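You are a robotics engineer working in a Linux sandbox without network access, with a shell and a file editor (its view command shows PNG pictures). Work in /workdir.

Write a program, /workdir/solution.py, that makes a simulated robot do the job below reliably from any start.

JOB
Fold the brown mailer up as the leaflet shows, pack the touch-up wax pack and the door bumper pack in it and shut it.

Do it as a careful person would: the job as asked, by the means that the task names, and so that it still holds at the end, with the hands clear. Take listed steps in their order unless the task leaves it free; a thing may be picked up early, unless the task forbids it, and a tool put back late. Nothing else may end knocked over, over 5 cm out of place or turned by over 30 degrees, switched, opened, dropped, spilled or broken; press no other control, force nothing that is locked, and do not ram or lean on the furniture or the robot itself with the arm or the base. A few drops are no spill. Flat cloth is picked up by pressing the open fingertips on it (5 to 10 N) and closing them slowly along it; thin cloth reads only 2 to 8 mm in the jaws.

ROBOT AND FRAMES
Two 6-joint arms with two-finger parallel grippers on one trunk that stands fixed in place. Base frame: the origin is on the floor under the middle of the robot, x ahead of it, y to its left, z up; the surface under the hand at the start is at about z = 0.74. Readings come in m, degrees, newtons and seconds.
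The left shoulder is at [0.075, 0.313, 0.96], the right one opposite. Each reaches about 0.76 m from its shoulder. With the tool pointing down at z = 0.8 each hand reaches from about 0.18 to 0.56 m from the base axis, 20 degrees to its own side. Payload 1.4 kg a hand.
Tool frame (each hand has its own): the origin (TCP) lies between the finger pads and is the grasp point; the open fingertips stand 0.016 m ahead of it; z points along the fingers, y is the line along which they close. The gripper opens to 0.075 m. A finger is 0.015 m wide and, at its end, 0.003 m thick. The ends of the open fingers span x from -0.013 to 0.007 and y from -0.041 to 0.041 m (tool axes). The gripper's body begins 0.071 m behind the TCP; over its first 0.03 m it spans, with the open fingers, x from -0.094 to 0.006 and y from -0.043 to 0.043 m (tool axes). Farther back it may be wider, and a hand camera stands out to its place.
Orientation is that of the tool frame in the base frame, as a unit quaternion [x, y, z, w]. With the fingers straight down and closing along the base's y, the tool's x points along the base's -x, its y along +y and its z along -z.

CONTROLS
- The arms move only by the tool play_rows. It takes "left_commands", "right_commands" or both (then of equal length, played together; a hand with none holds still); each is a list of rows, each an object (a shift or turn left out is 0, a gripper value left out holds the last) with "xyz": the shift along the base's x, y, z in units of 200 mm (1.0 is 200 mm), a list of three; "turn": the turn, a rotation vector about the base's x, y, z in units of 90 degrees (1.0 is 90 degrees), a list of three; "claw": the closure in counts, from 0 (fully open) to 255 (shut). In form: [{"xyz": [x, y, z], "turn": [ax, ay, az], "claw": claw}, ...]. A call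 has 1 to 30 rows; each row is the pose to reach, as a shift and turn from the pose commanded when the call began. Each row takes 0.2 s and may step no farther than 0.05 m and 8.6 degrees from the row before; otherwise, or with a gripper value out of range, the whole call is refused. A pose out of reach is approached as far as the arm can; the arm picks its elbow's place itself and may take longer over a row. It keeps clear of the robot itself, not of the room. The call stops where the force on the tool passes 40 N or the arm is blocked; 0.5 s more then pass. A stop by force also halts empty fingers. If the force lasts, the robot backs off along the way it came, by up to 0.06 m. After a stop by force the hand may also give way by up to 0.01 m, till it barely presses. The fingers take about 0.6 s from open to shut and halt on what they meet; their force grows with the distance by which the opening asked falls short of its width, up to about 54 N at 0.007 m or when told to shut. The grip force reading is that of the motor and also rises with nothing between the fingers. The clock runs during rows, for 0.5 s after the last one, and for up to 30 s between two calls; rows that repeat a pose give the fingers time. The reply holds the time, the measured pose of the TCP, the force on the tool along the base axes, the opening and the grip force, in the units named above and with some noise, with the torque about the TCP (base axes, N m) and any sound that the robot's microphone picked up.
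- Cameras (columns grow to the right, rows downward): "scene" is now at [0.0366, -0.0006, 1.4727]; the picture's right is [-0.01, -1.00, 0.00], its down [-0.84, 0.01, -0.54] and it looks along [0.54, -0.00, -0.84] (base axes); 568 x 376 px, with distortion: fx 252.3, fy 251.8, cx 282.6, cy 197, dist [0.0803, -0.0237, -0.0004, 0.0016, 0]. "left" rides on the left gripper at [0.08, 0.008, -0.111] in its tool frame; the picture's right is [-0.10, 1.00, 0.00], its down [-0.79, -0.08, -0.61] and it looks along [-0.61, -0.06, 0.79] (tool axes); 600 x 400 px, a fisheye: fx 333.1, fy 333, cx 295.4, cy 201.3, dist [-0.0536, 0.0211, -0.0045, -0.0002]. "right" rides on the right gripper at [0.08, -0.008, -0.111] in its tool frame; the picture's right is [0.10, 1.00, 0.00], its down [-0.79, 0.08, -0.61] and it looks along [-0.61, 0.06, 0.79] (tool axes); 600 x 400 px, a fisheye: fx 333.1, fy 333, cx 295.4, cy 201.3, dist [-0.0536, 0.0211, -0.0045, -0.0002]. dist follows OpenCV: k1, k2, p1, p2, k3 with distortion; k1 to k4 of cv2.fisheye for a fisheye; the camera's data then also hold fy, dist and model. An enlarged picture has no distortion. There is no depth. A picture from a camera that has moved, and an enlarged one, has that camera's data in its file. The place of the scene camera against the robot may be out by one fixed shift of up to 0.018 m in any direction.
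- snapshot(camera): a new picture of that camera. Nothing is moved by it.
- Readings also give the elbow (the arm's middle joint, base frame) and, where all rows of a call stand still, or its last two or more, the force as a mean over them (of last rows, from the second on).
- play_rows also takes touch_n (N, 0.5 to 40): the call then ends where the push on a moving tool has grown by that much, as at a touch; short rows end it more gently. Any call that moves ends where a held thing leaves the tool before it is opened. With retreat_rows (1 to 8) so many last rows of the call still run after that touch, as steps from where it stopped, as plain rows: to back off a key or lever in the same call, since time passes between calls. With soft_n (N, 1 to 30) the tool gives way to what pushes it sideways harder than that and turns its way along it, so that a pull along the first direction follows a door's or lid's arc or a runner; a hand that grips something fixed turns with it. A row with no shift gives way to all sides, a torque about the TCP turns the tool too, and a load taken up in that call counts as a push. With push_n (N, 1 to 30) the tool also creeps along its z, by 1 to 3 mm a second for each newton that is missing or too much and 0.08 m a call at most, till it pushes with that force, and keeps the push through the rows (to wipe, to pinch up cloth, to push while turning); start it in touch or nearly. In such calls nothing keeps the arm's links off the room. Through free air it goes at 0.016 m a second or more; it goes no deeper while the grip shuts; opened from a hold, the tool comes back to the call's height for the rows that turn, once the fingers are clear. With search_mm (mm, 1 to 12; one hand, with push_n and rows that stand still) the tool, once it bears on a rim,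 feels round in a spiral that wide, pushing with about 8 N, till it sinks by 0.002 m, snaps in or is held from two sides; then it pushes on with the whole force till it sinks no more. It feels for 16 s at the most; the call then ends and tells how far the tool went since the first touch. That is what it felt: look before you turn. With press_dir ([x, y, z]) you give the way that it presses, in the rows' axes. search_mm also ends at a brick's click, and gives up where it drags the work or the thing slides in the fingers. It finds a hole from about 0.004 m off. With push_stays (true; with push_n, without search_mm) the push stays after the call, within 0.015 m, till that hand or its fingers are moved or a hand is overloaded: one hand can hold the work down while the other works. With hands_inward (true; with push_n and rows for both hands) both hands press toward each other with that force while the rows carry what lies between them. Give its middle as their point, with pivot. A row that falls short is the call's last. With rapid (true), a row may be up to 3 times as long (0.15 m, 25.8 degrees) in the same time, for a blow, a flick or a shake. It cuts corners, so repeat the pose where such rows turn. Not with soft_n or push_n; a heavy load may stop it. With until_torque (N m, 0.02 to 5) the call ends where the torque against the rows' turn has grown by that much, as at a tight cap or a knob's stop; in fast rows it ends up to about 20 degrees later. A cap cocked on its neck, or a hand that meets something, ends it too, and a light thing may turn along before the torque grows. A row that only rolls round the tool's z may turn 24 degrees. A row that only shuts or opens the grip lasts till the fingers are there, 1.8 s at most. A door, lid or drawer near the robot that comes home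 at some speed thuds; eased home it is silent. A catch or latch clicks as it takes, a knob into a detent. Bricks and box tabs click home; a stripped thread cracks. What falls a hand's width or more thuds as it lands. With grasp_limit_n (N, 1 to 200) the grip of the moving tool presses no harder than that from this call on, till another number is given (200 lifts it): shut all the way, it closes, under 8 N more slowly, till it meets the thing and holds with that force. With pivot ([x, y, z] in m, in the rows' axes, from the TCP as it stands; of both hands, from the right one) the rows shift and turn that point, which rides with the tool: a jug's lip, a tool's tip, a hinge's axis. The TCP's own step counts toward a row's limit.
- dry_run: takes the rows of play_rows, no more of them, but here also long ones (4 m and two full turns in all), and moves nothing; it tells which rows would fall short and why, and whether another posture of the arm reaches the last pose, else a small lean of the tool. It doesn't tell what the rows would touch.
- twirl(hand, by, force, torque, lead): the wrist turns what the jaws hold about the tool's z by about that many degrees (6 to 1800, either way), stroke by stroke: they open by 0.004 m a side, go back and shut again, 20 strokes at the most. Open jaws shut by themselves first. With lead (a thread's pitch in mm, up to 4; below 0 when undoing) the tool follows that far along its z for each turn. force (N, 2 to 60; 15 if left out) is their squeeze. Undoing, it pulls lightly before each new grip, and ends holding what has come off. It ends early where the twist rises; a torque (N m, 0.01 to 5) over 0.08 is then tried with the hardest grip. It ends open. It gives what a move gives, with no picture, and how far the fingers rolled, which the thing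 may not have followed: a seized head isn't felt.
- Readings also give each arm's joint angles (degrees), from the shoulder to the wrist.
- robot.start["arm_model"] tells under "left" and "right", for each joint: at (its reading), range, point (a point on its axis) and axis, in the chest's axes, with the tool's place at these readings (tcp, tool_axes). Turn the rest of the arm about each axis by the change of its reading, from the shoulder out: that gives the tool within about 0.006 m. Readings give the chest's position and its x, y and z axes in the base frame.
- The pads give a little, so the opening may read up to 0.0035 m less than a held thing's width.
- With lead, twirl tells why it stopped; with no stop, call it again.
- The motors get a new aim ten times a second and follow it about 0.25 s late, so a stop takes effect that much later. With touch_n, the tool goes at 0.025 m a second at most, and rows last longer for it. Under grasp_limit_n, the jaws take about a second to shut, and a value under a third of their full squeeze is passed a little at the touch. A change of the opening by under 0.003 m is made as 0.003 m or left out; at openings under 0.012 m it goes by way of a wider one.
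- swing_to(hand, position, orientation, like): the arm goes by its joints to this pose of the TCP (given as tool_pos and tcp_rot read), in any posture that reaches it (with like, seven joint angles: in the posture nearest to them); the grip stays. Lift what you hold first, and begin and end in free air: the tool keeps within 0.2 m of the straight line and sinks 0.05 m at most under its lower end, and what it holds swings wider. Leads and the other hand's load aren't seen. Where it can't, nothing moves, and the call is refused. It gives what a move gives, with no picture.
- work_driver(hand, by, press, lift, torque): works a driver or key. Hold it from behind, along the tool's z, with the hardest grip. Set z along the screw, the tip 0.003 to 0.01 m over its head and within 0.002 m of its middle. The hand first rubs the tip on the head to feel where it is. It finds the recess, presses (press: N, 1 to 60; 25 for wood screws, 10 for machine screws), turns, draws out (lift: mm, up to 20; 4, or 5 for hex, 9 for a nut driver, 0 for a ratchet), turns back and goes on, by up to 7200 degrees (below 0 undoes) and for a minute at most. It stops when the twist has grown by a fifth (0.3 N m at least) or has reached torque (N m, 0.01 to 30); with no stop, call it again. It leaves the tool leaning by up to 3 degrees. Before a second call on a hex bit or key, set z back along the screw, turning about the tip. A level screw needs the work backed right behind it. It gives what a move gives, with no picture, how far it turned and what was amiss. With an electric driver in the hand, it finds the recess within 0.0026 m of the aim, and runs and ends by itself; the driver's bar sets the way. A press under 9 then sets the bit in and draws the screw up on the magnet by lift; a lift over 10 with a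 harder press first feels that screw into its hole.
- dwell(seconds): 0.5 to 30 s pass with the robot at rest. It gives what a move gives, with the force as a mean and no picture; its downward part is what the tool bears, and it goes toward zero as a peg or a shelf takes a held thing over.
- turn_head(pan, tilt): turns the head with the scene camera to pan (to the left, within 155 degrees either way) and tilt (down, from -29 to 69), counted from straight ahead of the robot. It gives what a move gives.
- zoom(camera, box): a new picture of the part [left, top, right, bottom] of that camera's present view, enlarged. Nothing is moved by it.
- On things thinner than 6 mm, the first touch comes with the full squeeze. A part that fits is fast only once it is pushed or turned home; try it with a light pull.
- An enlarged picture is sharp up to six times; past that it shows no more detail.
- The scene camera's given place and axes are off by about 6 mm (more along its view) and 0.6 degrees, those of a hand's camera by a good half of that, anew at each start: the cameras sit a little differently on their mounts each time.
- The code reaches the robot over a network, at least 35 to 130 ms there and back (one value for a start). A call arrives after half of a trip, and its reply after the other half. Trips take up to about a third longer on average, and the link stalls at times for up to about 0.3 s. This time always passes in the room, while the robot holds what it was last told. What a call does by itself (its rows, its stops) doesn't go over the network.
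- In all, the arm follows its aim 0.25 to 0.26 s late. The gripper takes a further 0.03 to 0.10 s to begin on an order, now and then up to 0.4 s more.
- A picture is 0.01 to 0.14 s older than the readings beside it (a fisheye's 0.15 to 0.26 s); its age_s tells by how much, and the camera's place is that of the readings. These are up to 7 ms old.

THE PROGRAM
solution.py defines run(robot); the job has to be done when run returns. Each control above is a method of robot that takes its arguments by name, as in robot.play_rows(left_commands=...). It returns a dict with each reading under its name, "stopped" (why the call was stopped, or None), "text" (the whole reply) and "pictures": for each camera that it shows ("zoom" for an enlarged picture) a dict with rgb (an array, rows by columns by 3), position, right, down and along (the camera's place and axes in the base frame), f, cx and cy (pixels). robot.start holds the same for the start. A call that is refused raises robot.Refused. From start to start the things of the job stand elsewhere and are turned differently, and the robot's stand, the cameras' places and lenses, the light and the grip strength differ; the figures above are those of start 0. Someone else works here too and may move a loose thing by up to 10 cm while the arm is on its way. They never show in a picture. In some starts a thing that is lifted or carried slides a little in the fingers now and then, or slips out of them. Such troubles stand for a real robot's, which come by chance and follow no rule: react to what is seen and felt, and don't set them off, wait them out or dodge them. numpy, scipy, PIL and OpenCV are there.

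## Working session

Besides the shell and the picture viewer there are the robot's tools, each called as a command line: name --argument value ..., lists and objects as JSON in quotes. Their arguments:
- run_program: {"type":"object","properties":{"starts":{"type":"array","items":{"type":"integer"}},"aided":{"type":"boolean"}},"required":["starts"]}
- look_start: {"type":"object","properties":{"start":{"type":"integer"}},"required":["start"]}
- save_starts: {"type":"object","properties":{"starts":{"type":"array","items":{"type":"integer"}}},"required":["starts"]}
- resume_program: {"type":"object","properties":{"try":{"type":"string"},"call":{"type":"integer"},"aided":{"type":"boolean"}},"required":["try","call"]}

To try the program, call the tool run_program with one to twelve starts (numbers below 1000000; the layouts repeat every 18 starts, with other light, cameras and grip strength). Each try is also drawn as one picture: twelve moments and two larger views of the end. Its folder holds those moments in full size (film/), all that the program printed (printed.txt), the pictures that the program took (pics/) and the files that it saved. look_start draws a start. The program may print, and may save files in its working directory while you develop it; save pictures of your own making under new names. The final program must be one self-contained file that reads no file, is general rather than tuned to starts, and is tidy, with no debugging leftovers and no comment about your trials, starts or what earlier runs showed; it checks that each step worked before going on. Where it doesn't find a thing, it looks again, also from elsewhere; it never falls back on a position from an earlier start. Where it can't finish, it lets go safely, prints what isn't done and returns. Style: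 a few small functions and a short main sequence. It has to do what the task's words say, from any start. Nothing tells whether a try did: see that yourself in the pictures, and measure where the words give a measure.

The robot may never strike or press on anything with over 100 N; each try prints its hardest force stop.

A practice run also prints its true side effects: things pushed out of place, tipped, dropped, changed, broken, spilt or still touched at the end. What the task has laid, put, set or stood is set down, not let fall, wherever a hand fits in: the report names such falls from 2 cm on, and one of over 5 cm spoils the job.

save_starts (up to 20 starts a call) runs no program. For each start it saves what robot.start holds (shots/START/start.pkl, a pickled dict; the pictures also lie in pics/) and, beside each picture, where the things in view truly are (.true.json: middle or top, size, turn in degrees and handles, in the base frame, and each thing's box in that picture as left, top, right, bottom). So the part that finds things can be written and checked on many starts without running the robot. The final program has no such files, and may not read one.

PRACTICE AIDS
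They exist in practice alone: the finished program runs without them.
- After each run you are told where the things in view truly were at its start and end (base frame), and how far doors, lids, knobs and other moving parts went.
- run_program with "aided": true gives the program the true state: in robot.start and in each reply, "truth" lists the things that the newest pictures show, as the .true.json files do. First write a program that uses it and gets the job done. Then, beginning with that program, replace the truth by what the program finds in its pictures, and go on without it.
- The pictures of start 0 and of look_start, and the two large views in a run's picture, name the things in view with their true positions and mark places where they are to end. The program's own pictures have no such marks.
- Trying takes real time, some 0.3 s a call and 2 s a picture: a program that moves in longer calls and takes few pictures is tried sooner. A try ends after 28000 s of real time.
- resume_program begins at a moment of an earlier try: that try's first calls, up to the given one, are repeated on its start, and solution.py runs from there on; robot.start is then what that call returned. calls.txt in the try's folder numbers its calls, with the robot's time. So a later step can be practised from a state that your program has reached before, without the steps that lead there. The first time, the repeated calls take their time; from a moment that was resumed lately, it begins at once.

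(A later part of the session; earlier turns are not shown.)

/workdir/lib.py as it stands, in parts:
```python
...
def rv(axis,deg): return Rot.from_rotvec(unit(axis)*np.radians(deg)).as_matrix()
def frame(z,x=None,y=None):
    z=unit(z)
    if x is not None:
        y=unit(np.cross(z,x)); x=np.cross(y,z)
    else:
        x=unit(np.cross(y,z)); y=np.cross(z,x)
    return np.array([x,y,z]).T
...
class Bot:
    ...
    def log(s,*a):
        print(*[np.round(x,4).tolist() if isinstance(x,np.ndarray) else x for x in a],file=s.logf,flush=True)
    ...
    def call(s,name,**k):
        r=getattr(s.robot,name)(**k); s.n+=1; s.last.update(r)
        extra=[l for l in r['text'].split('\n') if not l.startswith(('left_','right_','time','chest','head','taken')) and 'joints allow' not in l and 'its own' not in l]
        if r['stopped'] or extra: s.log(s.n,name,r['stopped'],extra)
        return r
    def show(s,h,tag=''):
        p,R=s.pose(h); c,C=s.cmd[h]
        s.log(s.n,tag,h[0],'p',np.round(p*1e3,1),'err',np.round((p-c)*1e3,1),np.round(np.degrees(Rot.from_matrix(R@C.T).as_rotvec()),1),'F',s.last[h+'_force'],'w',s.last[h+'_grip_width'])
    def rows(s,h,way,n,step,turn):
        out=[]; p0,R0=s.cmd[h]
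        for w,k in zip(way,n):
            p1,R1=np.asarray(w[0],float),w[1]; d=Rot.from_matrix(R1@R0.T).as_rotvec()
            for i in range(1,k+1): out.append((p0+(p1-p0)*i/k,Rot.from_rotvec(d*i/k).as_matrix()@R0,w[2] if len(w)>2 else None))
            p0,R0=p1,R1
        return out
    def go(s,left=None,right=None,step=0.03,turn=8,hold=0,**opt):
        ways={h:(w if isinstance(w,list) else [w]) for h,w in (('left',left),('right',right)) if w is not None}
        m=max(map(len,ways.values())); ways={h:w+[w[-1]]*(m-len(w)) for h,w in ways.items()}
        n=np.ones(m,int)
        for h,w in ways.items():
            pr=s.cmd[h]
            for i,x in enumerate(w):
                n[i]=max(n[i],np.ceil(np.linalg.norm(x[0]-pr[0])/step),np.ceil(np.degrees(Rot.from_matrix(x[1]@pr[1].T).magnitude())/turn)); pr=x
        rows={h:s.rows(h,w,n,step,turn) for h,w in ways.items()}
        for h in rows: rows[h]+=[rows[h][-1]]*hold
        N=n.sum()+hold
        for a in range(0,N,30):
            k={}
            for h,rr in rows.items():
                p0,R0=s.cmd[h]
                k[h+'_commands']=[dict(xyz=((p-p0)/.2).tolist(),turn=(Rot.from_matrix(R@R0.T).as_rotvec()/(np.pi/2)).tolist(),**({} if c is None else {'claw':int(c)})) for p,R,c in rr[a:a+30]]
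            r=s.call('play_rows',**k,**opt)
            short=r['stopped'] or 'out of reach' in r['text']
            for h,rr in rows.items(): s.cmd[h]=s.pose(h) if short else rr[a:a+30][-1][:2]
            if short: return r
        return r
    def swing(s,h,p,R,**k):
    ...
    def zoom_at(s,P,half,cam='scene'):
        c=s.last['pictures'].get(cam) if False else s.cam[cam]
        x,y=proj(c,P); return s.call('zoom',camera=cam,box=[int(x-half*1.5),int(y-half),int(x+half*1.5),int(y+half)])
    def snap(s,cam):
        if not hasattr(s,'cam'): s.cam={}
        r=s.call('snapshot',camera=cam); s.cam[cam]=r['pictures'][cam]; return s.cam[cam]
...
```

View /workdir/tmp/a.png

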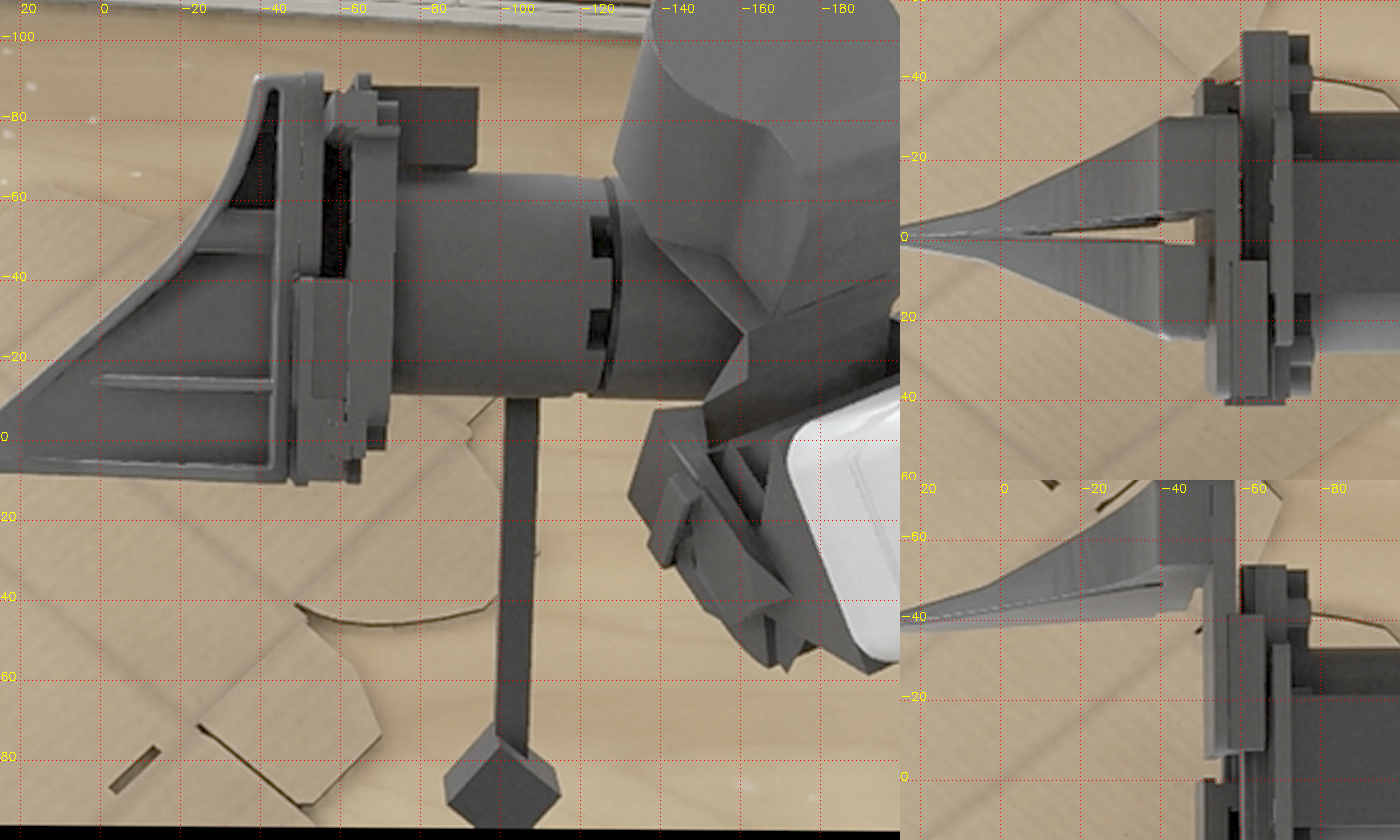

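```bash
cd /workdir
cat >> lib.py <<'E'
SHORT={'front wall':'F','back wall':'B','left front ear':'lfe','right front ear':'rfe','left back ear':'lbe','right back ear':'rbe','left outer wall':'lo','left wall top':'lt','left inner wall':'li','right outer wall':'ro','right wall top':'rt','right inner wall':'ri','lid':'L','left lid wing':'lw','right lid wing':'rw','tuck flap':'T'}
def truth(b,tag=''):
    T={t['name']:t for t in b.last.get('truth') or []}
    m=T.get('brown mailer')
    b.log(b.n,tag,'TRUE',m and (m['centre'],m['yaw']+90,m['tilt']),' '.join('%s=%.0f'%(v,T['brown mailer '+k]['now']) for k,v in SHORT.items() if 'brown mailer '+k in T))
    if m: b.M=(np.array(m['centre'][:2]+[0.74]),rv([0,0,1],m['yaw']+90))
def W(b,tip,z,x=None,y=None,claw=None):
    o,M=b.M; R=M@frame(z,x,y); p=o+M@np.array(tip,float)/1e3-R[:,2]*0.016
    return (p,R) if claw is None else (p,R,claw)
def look(b,tag='',at=(0,0,30),half=70):
    o,M=b.M; b.zoom_at(o+M@np.array(at)/1e3,half); truth(b,tag)
def sd(a): return np.sin(np.radians(a))
def cd(a): return np.cos(np.radians(a))
E
cat > e.py <<'E'
def run(robot):
    b=Bot(robot); b.snap('scene'); truth(b)
    zl=[0,-sd(20),-cd(20)]; zr=[0,sd(25),-cd(25)]; X=[-1,0,0]
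    L=lambda v,h: W(b,(0,v,h),zl,X,claw=255)
    R=lambda v,h: W(b,(0,v,h),zr,X,claw=255)
    b.go(left=[L(100,150),L(0,30)],right=[R(-240,150),R(-240,30)]); b.show('left'); b.show('right')
    for h in (10,5,0,-5,-10,-15):
        b.go(left=L(0,h),hold=2); b.show('left',h)
    for h in (10,5,0,-5):
        b.go(right=R(-240,h),hold=2); b.show('right',h)
    look(b,'down',(0,-200,0),35)
    for v in (-230,-220,-210):
        b.go(right=R(v,-4),hold=1,step=0.005); b.show('right',v)
    look(b,'in',(0,-200,0),35)
    for a in (5,10,20,30,40,50):
        b.go(right=R(-93-117*cd(a),117*sd(a)),step=0.005); b.show('right',a)
        look(b,a,(0,-150,30),50)
    b.go(right=R(-260,120)); look(b,'off',(0,-150,30),50)
E
cat lib.py e.py > solution.py
cat > l.sh <<'E'
#!/bin/bash
cd /workdir; r=$(ls -d runs/* | sort -t/ -k2 -n | tail -1); cat $r/log.txt
E
chmod +x l.sh
```

```text
(no output)
```

run_program --starts '[4]' --aided true

```text
start 4: the program ran to its end; ended at 31 s after 31 calls; force stops 0; side effects: care box is still touched; picture: runs/005_start4/film.png
truly, at the start (base frame, m): brown mailer middle [0.346, 0.018, 0.741], turned -85.0 degrees; touch-up wax pack middle [0.447, 0.283, 0.749], turned -163.0 degrees; brown mailer inside top [0.35, 0.018, 0.743], turned -85.0 degrees; door bumper pack middle [0.393, -0.366, 0.749], turned 134.0 degrees; brown mailer right outer wall middle [0.357, -0.106, 0.741], turned to -0.0 degrees (shut 90.0, open 0.0); brown mailer right front ear middle [0.27, -0.104, 0.741], turned to -0.0 degrees (shut 90.0, open 0.0); brown mailer right wall top middle [0.36, -0.141, 0.741], turned to 0.0 degrees (shut 90.0, open 0.0); brown mailer right inner wall middle [0.363, -0.175, 0.741], turned to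 0.0 degrees (shut 90.0, open 0.0); brown mailer right back ear middle [0.442, -0.089, 0.741], turned to 0.0 degrees (shut 90.0, open 0.0); brown mailer front wall middle [0.259, 0.011, 0.741], turned to 0.0 degrees (shut 90.0, open 0.0); brown mailer back wall middle [0.434, 0.026, 0.741], turned to -0.0 degrees (shut 90.0, open 0.0); brown mailer right lid wing middle [0.529, -0.072, 0.741], turned to 0.0 degrees (shut 90.0, open 0.0); brown mailer left front ear middle [0.25, 0.125, 0.741], turned to -0.0 degrees (shut 90.0, open 0.0); brown mailer lid middle [0.52, 0.033, 0.741], turned to -0.0 degrees (shut 90.0, open 0.0); brown mailer left outer wall middle [0.336, 0.143, 0.741], turned to -0.0 degrees (shut 90.0, open 0.0); black bar pull middle [0.481, 0.7, 0.825], turned -95.0 degrees
truly, at the end (base frame, m): brown mailer middle [0.346, 0.018, 0.741], turned -85.0 degrees; touch-up wax pack middle [0.447, 0.283, 0.749], turned -163.0 degrees; brown mailer inside top [0.35, 0.019, 0.743], turned -85.0 degrees; door bumper pack middle [0.393, -0.366, 0.749], turned 134.0 degrees; brown mailer back wall middle [0.434, 0.026, 0.741], turned to -0.0 degrees (shut 90.0, open 0.0); brown mailer front wall middle [0.259, 0.011, 0.742], turned to 0.0 degrees (shut 90.0, open 0.0); brown mailer left outer wall middle [0.336, 0.143, 0.742], turned to 0.0 degrees (shut 90.0, open 0.0); brown mailer right outer wall middle [0.357, -0.106, 0.741], turned to 0.0 degrees (shut 90.0, open 0.0); brown mailer left back ear middle [0.423, 0.14, 0.742], turned to 0.0 degrees (shut 90.0, open 0.0); brown mailer right back ear middle [0.442, -0.089, 0.742], turned to 0.0 degrees (shut 90.0, open 0.0); brown mailer right inner wall middle [0.363, -0.175, 0.742], turned to 0.6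 degrees (shut 90.0, open 0.0); brown mailer left front ear middle [0.25, 0.126, 0.742], turned to 0.0 degrees (shut 90.0, open 0.0); brown mailer right front ear middle [0.27, -0.104, 0.742], turned to 0.0 degrees (shut 90.0, open 0.0); brown mailer left wall top middle [0.333, 0.178, 0.742], turned to -0.0 degrees (shut 90.0, open 0.0); brown mailer right wall top middle [0.36, -0.141, 0.742], turned to 0.4 degrees (shut 90.0, open 0.0); brown mailer lid middle [0.52, 0.033, 0.742], turned to 0.0 degrees (shut 90.0, open 0.0)
truly, parts that move: brown mailer right outer wall turns from 90 (shut) to 0 (open) degrees: -0 at the start, -0 to 2.8 on the way, 0 at the end; brown mailer right front ear turns from 90 (shut) to 0 (open) degrees: -0 at the start, -0 to -0 on the way, 0 at the end; brown mailer right wall top turns from 90 (shut) to 0 (open) degrees: 0 at the start, 0 to 1.4 on the way, 0.4 at the end; brown mailer right inner wall turns from 90 (shut) to 0 (open) degrees: 0 at the start, 0 to 1.1 on the way, 0.6 at the end; brown mailer right back ear turns from 90 (shut) to 0 (open) degrees: 0 at the start, 0 to 0 on the way, 0 at the end; brown mailer front wall turns from 90 (shut) to 0 (open) degrees: 0 at the start, 0 to 0 on the way, 0 at the end; brown mailer back wall turns from 90 (shut) to 0 (open) degrees: -0 at the start, -0 to -0 on the way, -0 at the end; brown mailer right lid wing turns from 90 (shut) to 0 (open) degrees: 0 at the start, 0 to 0 on the way, 0 at the end
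```

```bash
cd /workdir; python3 tools.py last 3 460 1:; ./l.sh
```

```text
runs/005_start4 9
1  TRUE ([0.346, 0.018, 0.741], 5.0, 0) F=0 B=-0 lfe=-0 rfe=-0 rbe=0 lo=-0 ro=-0 rt=0 ri=0 L=-0 rw=0
2  l p [343.6, 26.5, 787.5] err [-1.9, 3.0, 2.5] [-0.2, 0.2, -0.3] F [-5.3, 4.4, 1.4] w 0.0
2  r p [369.7, -228.1, 787.1] err [2.2, -0.3, 2.6] [-0.5, -0.5, -0.1] F [0.4, -1.6, 2.6] w 0.0
3 10 l p [348.1, 23.1, 772.3] err [2.6, -0.4, 7.3] [-0.8, -0.6, -0.2] F [0.4, -1.0, 0.9] w 0.0
4 5 l p [348.1, 22.5, 766.3] err [2.6, -1.0, 6.3] [-0.8, -0.6, -0.2] F [0.9, 0.9, 2.2] w 0.0
5 0 l p [348.0, 22.4, 760.5] err [2.5, -1.1, 5.5] [-0.7, -0.5, -0.3] F [0.8, 0.7, 1.7] w 0.0
6 -5 l p [348.2, 22.3, 758.3] err [2.7, -1.2, 8.3] [-0.8, -0.6, -0.2] F [0.1, 1.2, 2.0] w 0.0
7 -10 l p [348.2, 22.2, 758.0] err [2.7, -1.3, 13.0] [-0.8, -0.6, -0.2] F [0.1, 2.7, 7.3] w 0.0
8 -15 l p [348.2, 22.0, 758.0] err [2.7, -1.5, 18.0] [-0.8, -0.5, -0.3] F [-3.4, 4.0, 9.9] w 0.0
9 10 r p [370.5, -228.7, 767.8] err [3.0, -0.9, 3.3] [-0.5, -0.3, -0.2] F [-0.3, -0.7, 1.2] w 0.0
10 5 r p [370.2, -228.4, 763.5] err [2.7, -0.6, 4.0] [-0.5, -0.5, -0.2] F [0.0, 0.1, 1.7] w 0.0
11 0 r p [370.1, -228.7, 758.0] err [2.6, -0.9, 3.5] [-0.5, -0.4, -0.3] F [0.1, 0.9, 1.6] w 0.0
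12 -5 r p [370.0, -228.9, 756.1] err [2.5, -1.1, 6.6] [-0.4, -0.4, -0.3] F [-0.1, -0.2, 4.8] w 0.0
13 down TRUE ([0.346, 0.018, 0.741], 5.0, 0) F=0 B=0 lfe=0 rfe=0 lbe=0 rbe=0 lo=0 lt=-0 ro=0 rt=-0 ri=-0 L=-0
14 -230 r p [369.9, -226.8, 756.0] err [3.3, -8.9, 5.5] [-0.6, -0.1, -0.4] F [1.8, -4.8, 3.9] w 0.0
15 -220 r p [369.5, -225.8, 755.9] err [3.7, -17.9, 5.4] [-2.3, 0.0, -0.7] F [2.1, -7.5, 6.9] w 0.0
16 -210 r p [369.2, -223.8, 756.1] err [4.3, -25.9, 5.6] [-3.9, -0.3, -0.9] F [2.4, -10.5, 8.8] w 0.0
17 in TRUE ([0.346, 0.018, 0.741], 5.0, 0) F=0 B=-0 lfe=0 rfe=0 lbe=0 rbe=0 lo=0 lt=-0 ro=0 rt=-0 ri=-0 L=0
18 5 r p [366.7, -209.9, 757.0] err [1.8, -12.4, -7.7] [-2.9, -0.3, 0.2] F [4.2, -2.4, -2.2] w 0.0
19 5 TRUE ([0.346, 0.018, 0.741], 5.0, 0) F=0 B=0 lfe=0 rfe=0 lbe=0 rbe=0 lo=0 lt=-0 ro=0 rt=-0 ri=0 L=-0
20 10 r p [366.7, -209.6, 766.1] err [2.0, -13.4, -8.7] [-2.8, -0.4, 0.1] F [2.5, -2.9, -2.4] w 0.0
21 10 TRUE ([0.346, 0.018, 0.741], 5.0, 0) F=0 B=0 lfe=0 rfe=0 lbe=0 rbe=0 lo=0 lt=-0 ro=3 rt=1 ri=1 L=-0
22 20 r p [360.3, -194.9, 786.4] err [-4.0, -4.0, -8.1] [-1.0, 0.6, 0.1] F [0.0, -0.7, -2.2] w 0.0
23 20 TRUE ([0.346, 0.018, 0.741], 5.0, 0) F=0 B=0 lfe=0 rfe=0 lbe=0 rbe=0 lo=0 lt=-0 ro=0 rt=0 ri=1 L=-0
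24 30 r p [361.0, -187.7, 805.7] err [-2.5, -5.4, -7.3] [-0.9, 0.5, -0.1] F [-0.2, -0.6, -1.2] w 0.0
25 30 TRUE ([0.346, 0.018, 0.741], 5.0, 0) F=0 B=0 lfe=0 rfe=0 lbe=0 rbe=0 lo=0 lt=-0 ro=0 rt=0 ri=1 L=-0
26 40 r p [361.4, -175.7, 823.3] err [-1.1, -5.0, -6.4] [-0.9, 0.5, -0.1] F [0.0, -1.3, -2.2] w 0.0
27 40 TRUE ([0.346, 0.018, 0.741], 5.0, 0) F=0 B=0 lfe=0 rfe=0 lbe=0 rbe=0 lo=0 lt=-0 ro=0 rt=0 ri=1 L=-0
28 50 r p [359.8, -159.7, 836.6] err [-1.4, -3.4, -7.5] [-0.6, 0.5, -0.1] F [0.6, -1.2, -2.3] w 0.0
29 50 TRUE ([0.346, 0.018, 0.741], 5.0, 0) F=0 B=-0 lfe=0 rfe=0 lbe=0 rbe=0 lo=0 lt=-0 ro=-0 rt=0 ri=1 L=-0
31 off TRUE ([0.346, 0.018, 0.741], 5.0, 0) F=0 B=-0 lfe=0 rfe=0 lbe=0 rbe=0 lo=0 lt=-0 ro=0 rt=0 ri=1 L=0
```

View /workdir/tmp/a.png

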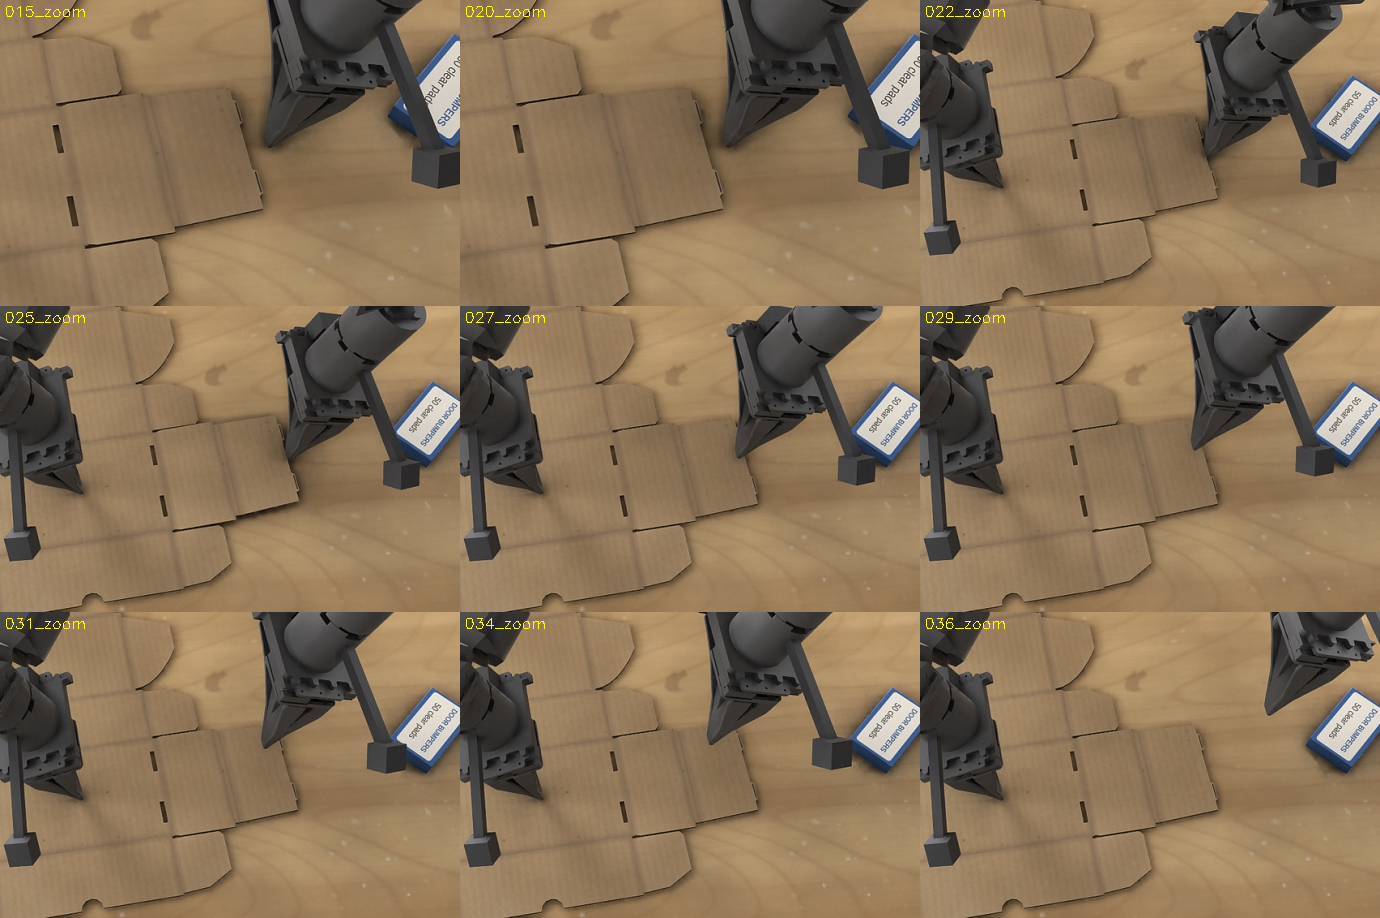

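```bash
cd /workdir
cat > e.py <<'E'
def run(robot):
    b=Bot(robot); b.snap('scene'); truth(b)
    zl=[0,-sd(20),-cd(20)]; zr=[0,sd(25),-cd(25)]; X=[-1,0,0]
    L=lambda v,h: W(b,(20,v,h),zl,X,claw=255)
    R=lambda v,h: W(b,(0,v,h),zr,X,claw=255)
    b.go(left=[L(100,150),L(40,30)],right=[R(-240,150),R(-234,30)])
    b.go(left=L(40,-18),right=R(-234,-4),hold=2); b.show('left'); b.show('right')
    b.go(right=R(-200,3),step=0.005); b.show('right','in')
    for a in (5,10,15,20,25,30,40):
        b.go(right=R(-93-105*cd(a),5+105*sd(a)),step=0.005); b.show('right',a)
        look(b,a,(0,-150,30),50)
    b.go(right=R(-260,120)); look(b,'off',(0,-150,30),50)
    F=lambda u,h: W(b,(u,-30,h),[sd(20),0,-cd(20)],[0,-1,0],claw=255)
    b.go(right=[F(-130,100),F(-130,30),F(-130,-4)],hold=2); b.show('right')
    b.go(right=F(-95,3),step=0.005); b.show('right','in')
    for a in (10,20,30,40,50,60,70):
        b.go(right=F(-57-36*cd(a),5+45*sd(a)),step=0.005); b.show('right',a)
        look(b,a,(-50,-30,30),50)
    b.go(right=F(-100,120)); look(b,'off',(-50,-30,30),50)
E
cat lib.py e.py > solution.py
```

```text
(no output)
```

run_program --starts '[4]' --aided true

```text
start 4: the program ran to its end; ended at 28 s after 38 calls; force stops 0; side effects: care box is still touched; picture: runs/006_start4/film.png
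truly, at the start (base frame, m): brown mailer middle [0.346, 0.018, 0.741], turned -85.0 degrees; touch-up wax pack middle [0.447, 0.283, 0.749], turned -163.0 degrees; brown mailer inside top [0.35, 0.018, 0.743], turned -85.0 degrees; door bumper pack middle [0.393, -0.366, 0.749], turned 134.0 degrees; brown mailer right outer wall middle [0.357, -0.106, 0.741], turned to -0.0 degrees (shut 90.0, open 0.0); brown mailer right front ear middle [0.27, -0.104, 0.741], turned to -0.0 degrees (shut 90.0, open 0.0); brown mailer right wall top middle [0.36, -0.141, 0.741], turned to 0.0 degrees (shut 90.0, open 0.0); brown mailer right inner wall middle [0.363, -0.175, 0.741], turned to 0.0 degrees (shut 90.0, open 0.0); brown mailer right back ear middle [0.442, -0.089, 0.741], turned to 0.0 degrees (shut 90.0, open 0.0); brown mailer front wall middle [0.259, 0.011, 0.741], turned to 0.0 degrees (shut 90.0, open 0.0); brown mailer back wall middle [0.434, 0.026, 0.741], turned to -0.0 degrees (shut 90.0, open 0.0); brown mailer right lid wing middle [0.529, -0.072, 0.741], turned to 0.0 degrees (shut 90.0, open 0.0); brown mailer left front ear middle [0.25, 0.125, 0.741], turned to -0.0 degrees (shut 90.0, open 0.0); brown mailer lid middle [0.52, 0.033, 0.741], turned to -0.0 degrees (shut 90.0, open 0.0); brown mailer left outer wall middle [0.336, 0.143, 0.741], turned to -0.0 degrees (shut 90.0, open 0.0); black bar pull middle [0.481, 0.7, 0.825], turned -95.0 degrees
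truly, at the end (base frame, m): brown mailer middle [0.347, 0.017, 0.741], turned -85.0 degrees; touch-up wax pack middle [0.447, 0.283, 0.749], turned -163.0 degrees; brown mailer inside top [0.351, 0.018, 0.743], turned -85.0 degrees; door bumper pack middle [0.393, -0.366, 0.749], turned 134.0 degrees; brown mailer back wall middle [0.435, 0.025, 0.741], turned to 0.0 degrees (shut 90.0, open 0.0); brown mailer left outer wall middle [0.336, 0.142, 0.742], turned to 0.0 degrees (shut 90.0, open 0.0); brown mailer left back ear middle [0.423, 0.139, 0.742], turned to 0.0 degrees (shut 90.0, open 0.0); brown mailer front wall middle [0.259, 0.01, 0.742], turned to 0.0 degrees (shut 90.0, open 0.0); brown mailer left wall top middle [0.333, 0.177, 0.742], turned to -0.0 degrees (shut 90.0, open 0.0); brown mailer left front ear middle [0.251, 0.125, 0.742], turned to 0.0 degrees (shut 90.0, open 0.0); brown mailer left inner wall middle [0.33, 0.211, 0.742], turned to -0.0 degrees (shut 90.0, open 0.0); brown mailer right front ear middle [0.27, -0.105, 0.742], turned to 0.0 degrees (shut 90.0, open 0.0); brown mailer lid middle [0.521, 0.032, 0.741], turned to -0.0 degrees (shut 90.0, open 0.0); brown mailer left lid wing middle [0.512, 0.137, 0.742], turned to 0.0 degrees (shut 90.0, open 0.0); brown mailer right outer wall middle [0.357, -0.107, 0.742], turned to 0.2 degrees (shut 90.0, open 0.0); brown mailer right back ear middle [0.443, -0.09, 0.742], turned to 0.0 degrees (shut 90.0, open 0.0)
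truly, parts that move: brown mailer right outer wall turns from 90 (shut) to 0 (open) degrees: -0 at the start, -0 to 2.2 on the way, 0.2 at the end; brown mailer right front ear turns from 90 (shut) to 0 (open) degrees: -0 at the start, -0 to -0 on the way, 0 at the end; brown mailer right wall top turns from 90 (shut) to 0 (open) degrees: 0 at the start, 0 to 45.5 on the way, 17.1 at the end; brown mailer right inner wall turns from 90 (shut) to 0 (open) degrees: 0 at the start, 0 to 17.3 on the way, 2.3 at the end; brown mailer right back ear turns from 90 (shut) to 0 (open) degrees: 0 at the start, 0 to 0 on the way, 0 at the end; brown mailer front wall turns from 90 (shut) to 0 (open) degrees: 0 at the start, 0 to 0 on the way, 0 at the end; brown mailer back wall turns from 90 (shut) to 0 (open) degrees: -0 at the start, -0 to -0 on the way, 0 at the end; brown mailer right lid wing turns from 90 (shut) to 0 (open) degrees: 0 at the start, 0 to 0 on the way, 0 at the end
```

```bash
cd /workdir; python3 tools.py last 4 360 1::2; ./l.sh | sed 's/ [a-zA-Z]*=-\?0\b//g'
```

```text
runs/006_start4 8
1  TRUE ([0.346, 0.018, 0.741], 5.0, 0)
3  l p [363.9, 65.3, 757.7] err [1.9, 0.3, 20.7] [-1.0, -0.6, -0.1] F [-3.5, 2.5, 10.2] w 0.0
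3  r p [370.1, -224.6, 756.1] err [3.1, -2.8, 5.6] [-0.4, -0.3, 0.1] F [1.2, -0.8, 4.9] w 0.0
4 in r p [368.7, -209.6, 756.6] err [4.7, -21.6, -0.9] [-3.6, -0.8, -0.2] F [3.3, -7.8, 3.0] w 0.0
5 5 r p [368.3, -209.4, 758.1] err [4.5, -23.8, -10.6] [-4.7, -0.9, 0.1] F [4.7, -7.0, -1.4] w 0.0
6 5 TRUE ([0.347, 0.018, 0.741], 5.0, 0)
7 10 r p [367.9, -208.9, 766.3] err [3.2, -24.5, -11.4] [-4.8, -1.0, 0.1] F [1.3, -6.3, -3.0] w 0.0
8 10 TRUE ([0.347, 0.018, 0.741], 5.0, 0) ro=2 rt=2 ri=2
9 15 r p [367.9, -207.4, 774.6] err [3.4, -25.0, -12.1] [-4.9, -1.0, 0.1] F [1.3, -7.4, -1.4] w 0.0
10 15 TRUE ([0.347, 0.018, 0.741], 5.0, 0) ro=2 rt=6 ri=6
11 20 r p [368.2, -204.5, 783.7] err [3.9, -24.8, -11.7] [-4.9, -1.0, 0.1] F [2.6, -7.2, -1.7] w 0.0
12 20 TRUE ([0.347, 0.018, 0.741], 5.0, 0) ro=2 rt=10 ri=10
13 25 r p [367.4, -199.0, 794.4] err [3.4, -22.8, -9.5] [-4.9, -1.0, 0.1] F [2.8, -5.9, -1.1] w 0.0
14 25 TRUE ([0.347, 0.018, 0.741], 5.0, 0) ro=2 rt=17 ri=15
15 30 r p [367.0, -193.7, 802.0] err [3.4, -21.7, -10.0] [-4.8, -1.0, 0.1] F [0.8, -5.8, -0.6] w 0.0
16 30 TRUE ([0.347, 0.018, 0.741], 5.0, 0) ro=1 rt=24 ri=17
17 40 r p [365.7, -175.0, 818.1] err [3.0, -13.5, -8.9] [-3.1, -0.5, -0.0] F [0.8, -2.8, -0.2] w 0.0
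18 40 TRUE ([0.347, 0.018, 0.741], 5.0, 0) ro=1 rt=46 ri=17
20 off TRUE ([0.347, 0.017, 0.741], 5.0, 0) rt=17 ri=2
21 play_rows None ["right hand out of reach, approached as far as the arm can: row 15 (row 15: the arm would meet the robot's body; short by 0.005 m and 0.0 degrees)"]
21  r p [214.5, -20.3, 817.2] err [0.0, 0.0, 0.0] [0.0, 0.0, 0.0] F [0.3, -0.5, 2.9] w 0.0
22 play_rows None ["right hand out of reach, approached as far as the arm can: row 1 (row 1: the arm would meet the robot's body; short by 0.004 m and 0.0 degrees)"]
22 in r p [214.6, -20.9, 815.7] err [0.0, 0.0, 0.0] [0.0, 0.0, 0.0] F [-0.8, -0.1, 2.6] w 0.0
23 play_rows None ["right hand out of reach, approached as far as the arm can: row 1 (row 1: the arm would meet the robot's body; short by 0.005 m and 0.0 degrees)"]
23 10 r p [214.6, -21.0, 815.7] err [0.0, 0.0, 0.0] [0.0, 0.0, 0.0] F [-1.1, -0.3, 1.4] w 0.0
24 10 TRUE ([0.347, 0.017, 0.741], 5.0, 0)
25 play_rows None ["right hand out of reach, approached as far as the arm can: row 1 (row 1: the arm would meet the robot's body; short by 0.005 m and 0.0 degrees)"]
25 20 r p [214.6, -21.0, 815.7] err [0.0, 0.0, 0.0] [0.0, 0.0, 0.0] F [0.3, 0.2, 0.5] w 0.0
26 20 TRUE ([0.347, 0.017, 0.741], 5.0, 0)
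27 play_rows None ["right hand out of reach, approached as far as the arm can: row 1 (row 1: the arm would meet the robot's body; short by 0.005 m and 0.0 degrees)"]
27 30 r p [214.6, -21.0, 815.6] err [0.0, 0.0, 0.0] [0.0, 0.0, 0.0] F [-1.3, -0.5, 1.4] w 0.0
28 30 TRUE ([0.347, 0.017, 0.741], 5.0, 0)
29 play_rows None ["right hand out of reach, approached as far as the arm can: row 1 (row 1: the arm would meet the robot's body; short by 0.005 m and 0.0 degrees)"]
29 40 r p [214.6, -21.1, 815.6] err [0.0, 0.0, 0.0] [0.0, 0.0, 0.0] F [0.0, -0.1, 0.8] w 0.0
30 40 TRUE ([0.347, 0.017, 0.741], 5.0, 0)
31 play_rows None ["right hand out of reach, approached as far as the arm can: row 1 (row 1: the arm would meet the robot's body; short by 0.005 m and 0.0 degrees)"]
31 50 r p [214.6, -21.1, 815.5] err [0.0, 0.0, 0.0] [0.0, 0.0, 0.0] F [-1.3, -0.7, 2.7] w 0.0
32 50 TRUE ([0.347, 0.017, 0.741], 5.0, 0)
33 play_rows None ["right hand out of reach, approached as far as the arm can: row 1 (row 1: the arm would meet the robot's body; short by 0.004 m and 0.0 degrees)"]
33 60 r p [214.5, -21.2, 815.5] err [0.0, 0.0, 0.0] [0.0, 0.0, 0.0] F [0.9, 0.0, 1.3] w 0.0
34 60 TRUE ([0.347, 0.017, 0.741], 5.0, 0)
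35 play_rows None ["right hand out of reach, approached as far as the arm can: row 1 (row 1: the arm would meet the robot's body; short by 0.005 m and 0.0 degrees)"]
35 70 r p [214.5, -21.2, 815.5] err [0.0, 0.0, 0.0] [0.0, 0.0, 0.0] F [-0.5, 0.1, 1.1] w 0.0
36 70 TRUE ([0.347, 0.017, 0.741], 5.0, 0)
38 off TRUE ([0.347, 0.017, 0.741], 5.0, 0)
```

View /workdir/tmp/a.png

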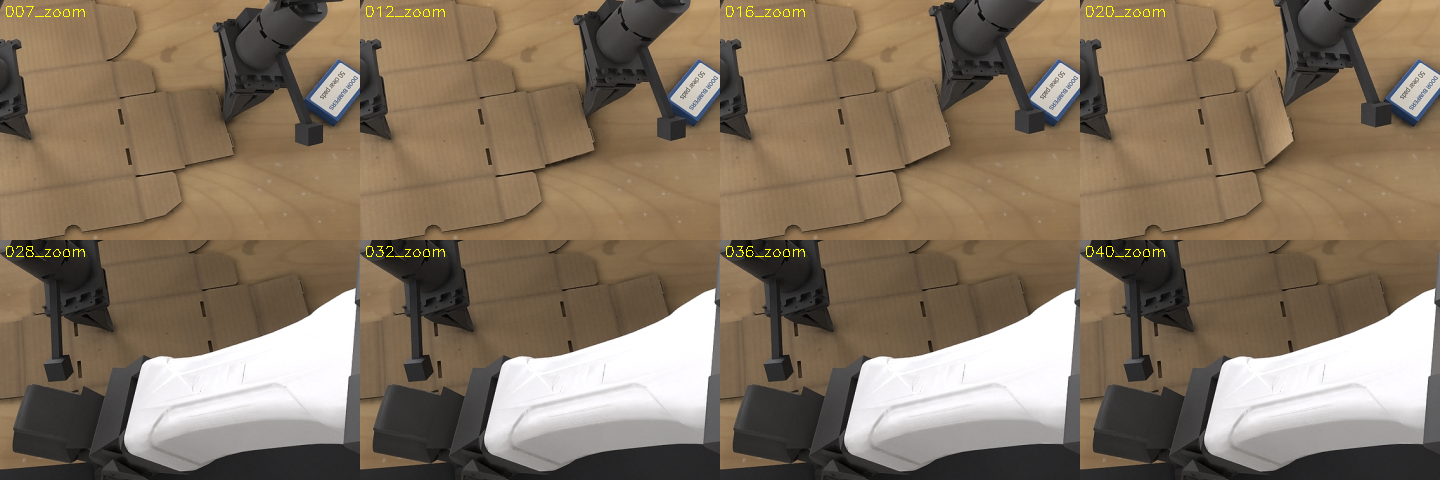

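```bash
cd /workdir
python3 - <<'E'
import re
s=open('/workdir/lib.py').read()
s=s.replace("for k,v in SHORT.items() if 'brown mailer '+k in T))","for k,v in SHORT.items() if 'brown mailer '+k in T and abs(T['brown mailer '+k]['now'])>=1))")
s=s.replace("s.log(s.n,name,r['stopped'],extra)","s.log(s.n,name,r['stopped'],str(extra)[-150:])")
s=s.replace("s.log(s.n,tag,h[0],'p',np.round(p*1e3,1),'err',np.round((p-c)*1e3,1),np.round(np.degrees(Rot.from_matrix(R@C.T).as_rotvec()),1),'F',s.last[h+'_force'],'w',s.last[h+'_grip_width'])",
"f=lambda v:' '.join('%.0f'%x for x in v)\n        if hasattr(s,'M'): o,M=s.M\n        else: o,M=np.zeros(3),np.eye(3)\n        t=p+R[:,2]*.016; tc=c+C[:,2]*.016\n        s.log(s.n,tag,h[0],'tip',f((t-o)@M*1e3),'err',f((t-tc)@M*1e3),'F',f(np.array(s.last[h+'_force'])@M),'w',f([s.last[h+'_grip_width']*1e3]))")
s+='''
def run(robot):
    b=Bot(robot)
    try: main(b)
    except Exception:
        import traceback; b.log(traceback.format_exc()[-600:])
    b.call('turn_head',pan=150,tilt=0)
'''
open('/workdir/lib.py','w').write(s)
E
cat > e.py <<'E'
def drag(b,goal,yaw):
    zl=[0,-sd(20),-cd(20)]; zr=[0,sd(20),-cd(20)]
    for it in range(2):
        o,M=b.M; a0=np.degrees(np.arctan2(M[1,0],M[0,0]))
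        if np.linalg.norm(o[:2]-goal)<0.006 and abs(a0-yaw)<2: break
        def at(t,h):
            oo=o+t*(np.r_[goal,.74]-o); MM=rv([0,0,1],a0+t*(yaw-a0)); out={}
            for n,s,z in (('left',1,zl),('right',-1,zr)):
                R=rv([0,0,1],0.5*(a0+t*(yaw-a0)))@frame(z,[-1,0,0]); out[n]=(oo+MM@np.array([0,s*.075,h/1e3])-R[:,2]*.016,R,255)
            return out
        b.go(**at(0,120)); b.go(**at(0,25)); b.go(**at(0,-7),hold=2)
        w=[at(t,-7) for t in np.linspace(0,1,7)[1:]]
        b.go(left=[x['left'] for x in w],right=[x['right'] for x in w],step=0.01,hold=2); b.show('left'); b.show('right')
        b.go(**at(1,40)); b.snap('scene'); truth(b,'drag')
def main(b):
    b.snap('scene'); truth(b)
    drag(b,np.array([.40,0]),0)
    zl=[0,-sd(30),-cd(30)]; X=[-1,0,0]
    L=lambda v,h: W(b,(35,v,h),zl,X,claw=255)
    F=lambda u,h,t=20: W(b,(u,-30,h),[sd(t),0,-cd(t)],[0,-1,0],claw=255)
    b.go(left=L(60,30),right=F(-130,60))
    b.go(left=L(60,-18),right=F(-130,-4),hold=2); b.show('left'); b.show('right')
    b.go(right=F(-95,3),step=0.005); b.show('right','in')
    for a in (10,20,30,40,50,60,70):
        b.go(right=F(-57-36*cd(a),10+45*sd(a)),step=0.005); b.show('right',a)
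        look(b,a,(-50,-30,30),50)
    b.go(right=F(-100,120)); look(b,'off',(-50,-30,30),50)
E
cat lib.py e.py > solution.py
```

```text
(no output)
```

run_program --starts '[0]' --aided true

```text
start 0: the program ran to its end; ended at 38 s after 33 calls; force stops 0; side effects: care box is still touched; picture: runs/007_start0/film.png
truly, at the start (base frame, m): brown mailer middle [0.442, 0.086, 0.741], turned -133.0 degrees; touch-up wax pack middle [0.494, 0.355, 0.749], turned 70.0 degrees; brown mailer inside top [0.445, 0.084, 0.743], turned -133.0 degrees; door bumper pack middle [0.508, -0.324, 0.749], turned -72.0 degrees; cabinet hinge carton middle [0.42, 0.83, 0.832], turned 180.0 degrees; black bar pull middle [0.581, 0.75, 0.825], turned -95.0 degrees; brown mailer left front ear middle [0.458, 0.229, 0.741], turned to -0.0 degrees (shut 90.0, open 0.0); cabinet face frame middle [0.082, 0.892, 0.834], turned -177.0 degrees
truly, at the end (base frame, m): brown mailer middle [0.411, 0.006, 0.741], turned -107.0 degrees; touch-up wax pack middle [0.494, 0.355, 0.749], turned 70.0 degrees; brown mailer inside top [0.415, 0.004, 0.743], turned -107.0 degrees; door bumper pack middle [0.508, -0.324, 0.749], turned -72.0 degrees; brown mailer left outer wall middle [0.447, 0.125, 0.742], turned to 0.0 degrees (shut 90.0, open 0.0); brown mailer left back ear middle [0.527, 0.09, 0.742], turned to 0.0 degrees (shut 90.0, open 0.0); brown mailer back wall middle [0.495, -0.02, 0.741], turned to 0.0 degrees (shut 90.0, open 0.0); brown mailer front wall middle [0.327, 0.031, 0.742], turned to -0.0 degrees (shut 90.0, open 0.0); brown mailer left wall top middle [0.457, 0.159, 0.742], turned to 0.0 degrees (shut 90.0, open 0.0); brown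 mailer right front ear middle [0.294, -0.079, 0.742], turned to 0.0 degrees (shut 90.0, open 0.0); brown mailer left inner wall middle [0.467, 0.191, 0.742], turned to -0.0 degrees (shut 90.0, open 0.0); brown mailer left front ear middle [0.361, 0.141, 0.742], turned to 0.0 degrees (shut 90.0, open 0.0); brown mailer left lid wing middle [0.609, 0.055, 0.742], turned to 0.0 degrees (shut 90.0, open 0.0); brown mailer right outer wall middle [0.374, -0.114, 0.741], turned to -0.0 degrees (shut 90.0, open 0.0); brown mailer lid middle [0.578, -0.045, 0.741], turned to -0.0 degrees (shut 90.0, open 0.0); brown mailer right wall top middle [0.364, -0.147, 0.741], turned to 0.0 degrees (shut 90.0, open 0.0)
truly, parts that move: brown mailer left front ear turns from 90 (shut) to 0 (open) degrees: -0 at the start, -0 to -0 on the way, 0 at the end; brown mailer left outer wall turns from 90 (shut) to 0 (open) degrees: -0 at the start, -0 to -0 on the way, 0 at the end; brown mailer right outer wall turns from 90 (shut) to 0 (open) degrees: -0 at the start, -0 to -0 on the way, -0 at the end; brown mailer left wall top turns from 90 (shut) to 0 (open) degrees: 0 at the start, 0 to 0 on the way, 0 at the end; brown mailer right wall top turns from 90 (shut) to 0 (open) degrees: 0 at the start, 0 to 0 on the way, 0 at the end; brown mailer right back ear turns from 90 (shut) to 0 (open) degrees: 0 at the start, 0 to 0 on the way, 0 at the end; brown mailer left back ear turns from 90 (shut) to 0 (open) degrees: 0 at the start, 0 to 0 on the way, 0 at the end; brown mailer right front ear turns from 90 (shut) to 0 (open) degrees: -0 at the start, -0 to -0 on the way, 0 at the end
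```

```bash
cd /workdir; python3 tools.py last 4 360 -8:; ./l.sh
```

```text
runs/007_start0 8
1  TRUE ([0.442, 0.086, 0.741], -43.0, 0) 
5  l tip -6 -22 5 err 17 15 12 F 3 4 5 w 0
5  r tip 71 -138 4 err -8 9 11 F -3 -2 3 w 0
7 drag TRUE ([0.41, 0.021, 0.742], -24.0, 0) 
11  l tip -7 55 5 err 24 9 12 F 3 2 4 w 0
11  r tip 20 -86 4 err -10 6 11 F -5 -3 5 w 0
13 drag TRUE ([0.406, 0.008, 0.742], -18.0, 0) 
15  l tip 38 58 4 err 3 -2 22 F -5 1 7 w 0
15  r tip -131 -26 1 err -1 4 5 F -0 0 2 w 0
16 in r tip -111 -31 3 err -16 -1 -0 F -4 -1 2 w 0
17 10 r tip -98 -35 7 err -6 -5 -10 F 0 0 -2 w 0
18 10 TRUE ([0.411, 0.006, 0.741], -17.0, 0) 
19 20 r tip -95 -32 17 err -4 -2 -9 F -1 -2 -1 w 0
20 20 TRUE ([0.411, 0.006, 0.741], -17.0, 0) 
21 30 r tip -93 -34 22 err -5 -4 -11 F -1 -1 -3 w 0
22 30 TRUE ([0.411, 0.006, 0.741], -17.0, 0) 
23 40 r tip -89 -33 29 err -4 -3 -9 F -1 0 -2 w 0
24 40 TRUE ([0.411, 0.006, 0.741], -17.0, 0) 
25 50 r tip -84 -33 35 err -4 -3 -9 F 0 -0 -3 w 0
26 50 TRUE ([0.411, 0.006, 0.741], -17.0, 0) 
27 60 r tip -80 -34 40 err -5 -4 -9 F -0 1 -2 w 0
28 60 TRUE ([0.411, 0.006, 0.741], -17.0, 0) 
29 70 r tip -74 -33 43 err -4 -3 -9 F -1 3 -3 w 0
30 70 TRUE ([0.411, 0.006, 0.741], -17.0, 0) 
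31 play_rows None ['right hand out of reach, approached as far as the arm can: row 2 (row 2: the arm would meet the other arm; short by 0.017 m and 0.0 degrees)']
32 off TRUE ([0.411, 0.006, 0.741], -17.0, 0) 
```

View /workdir/tmp/a.png

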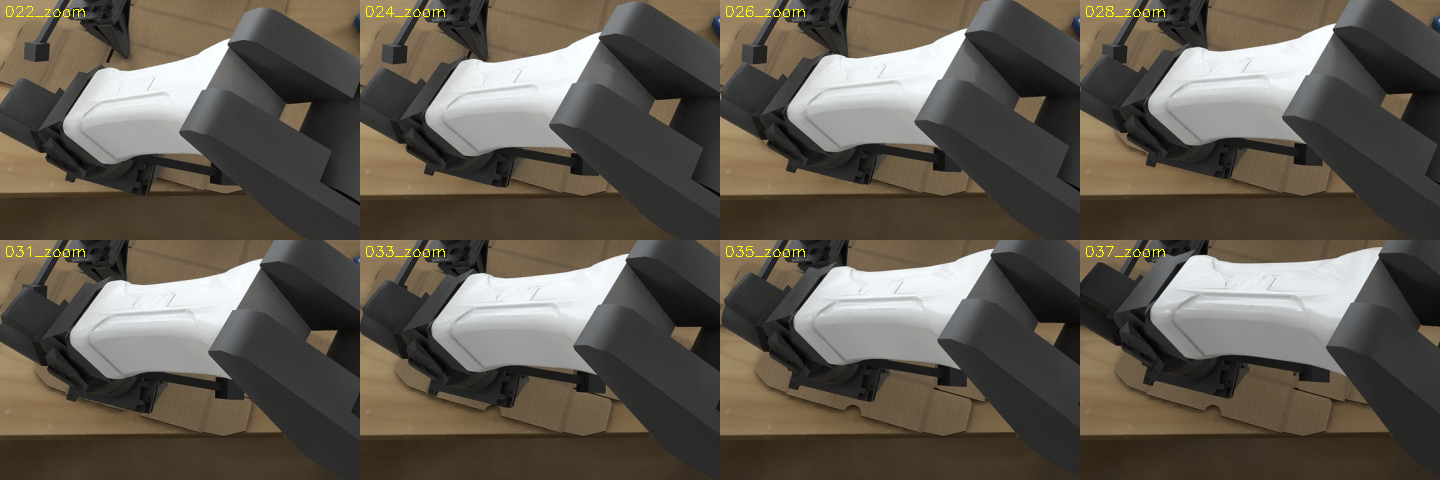

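```bash
cd /workdir; python3 - <<'E'
s=open('/workdir/lib.py').read()
s=s.replace("            if short: return r\n","            s.rec.append(dict(n=s.n,short=short,rows={h:rr[a:a+30] for h,rr in rows.items()},r={k:v for k,v in r.items() if k not in('text','truth','pictures')}))\n            if short: return r\n")
s=s.replace("s.n=0\n","s.n=0; s.rec=[]\n")
s=s.replace("    b.call('turn_head',pan=150,tilt=0)\n","    pickle.dump((robot.start.get('arm_model'),b.rec),open('rec.pkl','wb'))\n")
open('/workdir/lib.py','w').write(s)
E
cat > e.py <<'E'
def main(b):
    b.snap('scene'); truth(b)
    zl=[0,-sd(30),-cd(30)]; X=[-1,0,0]
    L=lambda v,h: W(b,(0,v,h),zl,X,claw=255)
    R=lambda v,h,t=25: W(b,(0,v,h),[0,sd(t),-cd(t)],X,claw=255)
    b.go(left=[L(100,150),L(70,30)],right=[R(-240,150),R(-234,30)])
    b.go(left=L(70,-18),right=R(-234,-4),hold=2)
    b.go(right=R(-200,3),step=0.005)
    b.go(right=[R(-93-105*cd(a),5+105*sd(a)) for a in (5,10,15,20,25,30,40,45)],step=0.005)
    look(b,'lift',(0,-150,30),50)
    b.go(right=R(-260,120)); look(b,'off',(0,-150,30),50)
    b.go(right=[R(-250,40,50),R(-240,4,50)]); b.show('right')
    b.go(right=R(-165,6,50),step=.01); b.show('right'); look(b,'under',(0,-150,30),50)
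    P=lambda a,r,t: R(-93-r*cd(a),r*sd(a),t)
    b.go(right=[P(15,70,50),P(30,55,50),P(45,50,50)],step=.01); b.show('right'); look(b,45,(0,-150,30),50)
    for top in (70,90,110,130,150,165):
        b.go(right=[P(a,48,50) for a in range(50,top+1,5)],step=.01); b.show('right'); look(b,top,(0,-100,30),50)
        b.go(right=[P(a,48,50) for a in range(top,14,-10)],step=.02); look(b,'off',(0,-100,30),50)
    b.go(right=R(-260,60,50))
    rng=np.random.default_rng(0)
    b.go(right=R(-200,150,30),left=L(200,150))
    for k in range(40):
        w={}
        for h,s in (('left',1),('right',-1)):
            w[h]=W(b,(rng.uniform(-30,60),s*rng.uniform(160,260),rng.uniform(110,170)),[rng.uniform(0,.4),-s*rng.uniform(0,.8),-1],[-1,s*rng.uniform(-.3,.6),0])
        b.go(**w)
E
cat lib.py e.py > solution.py
```

```text
(no output)
```

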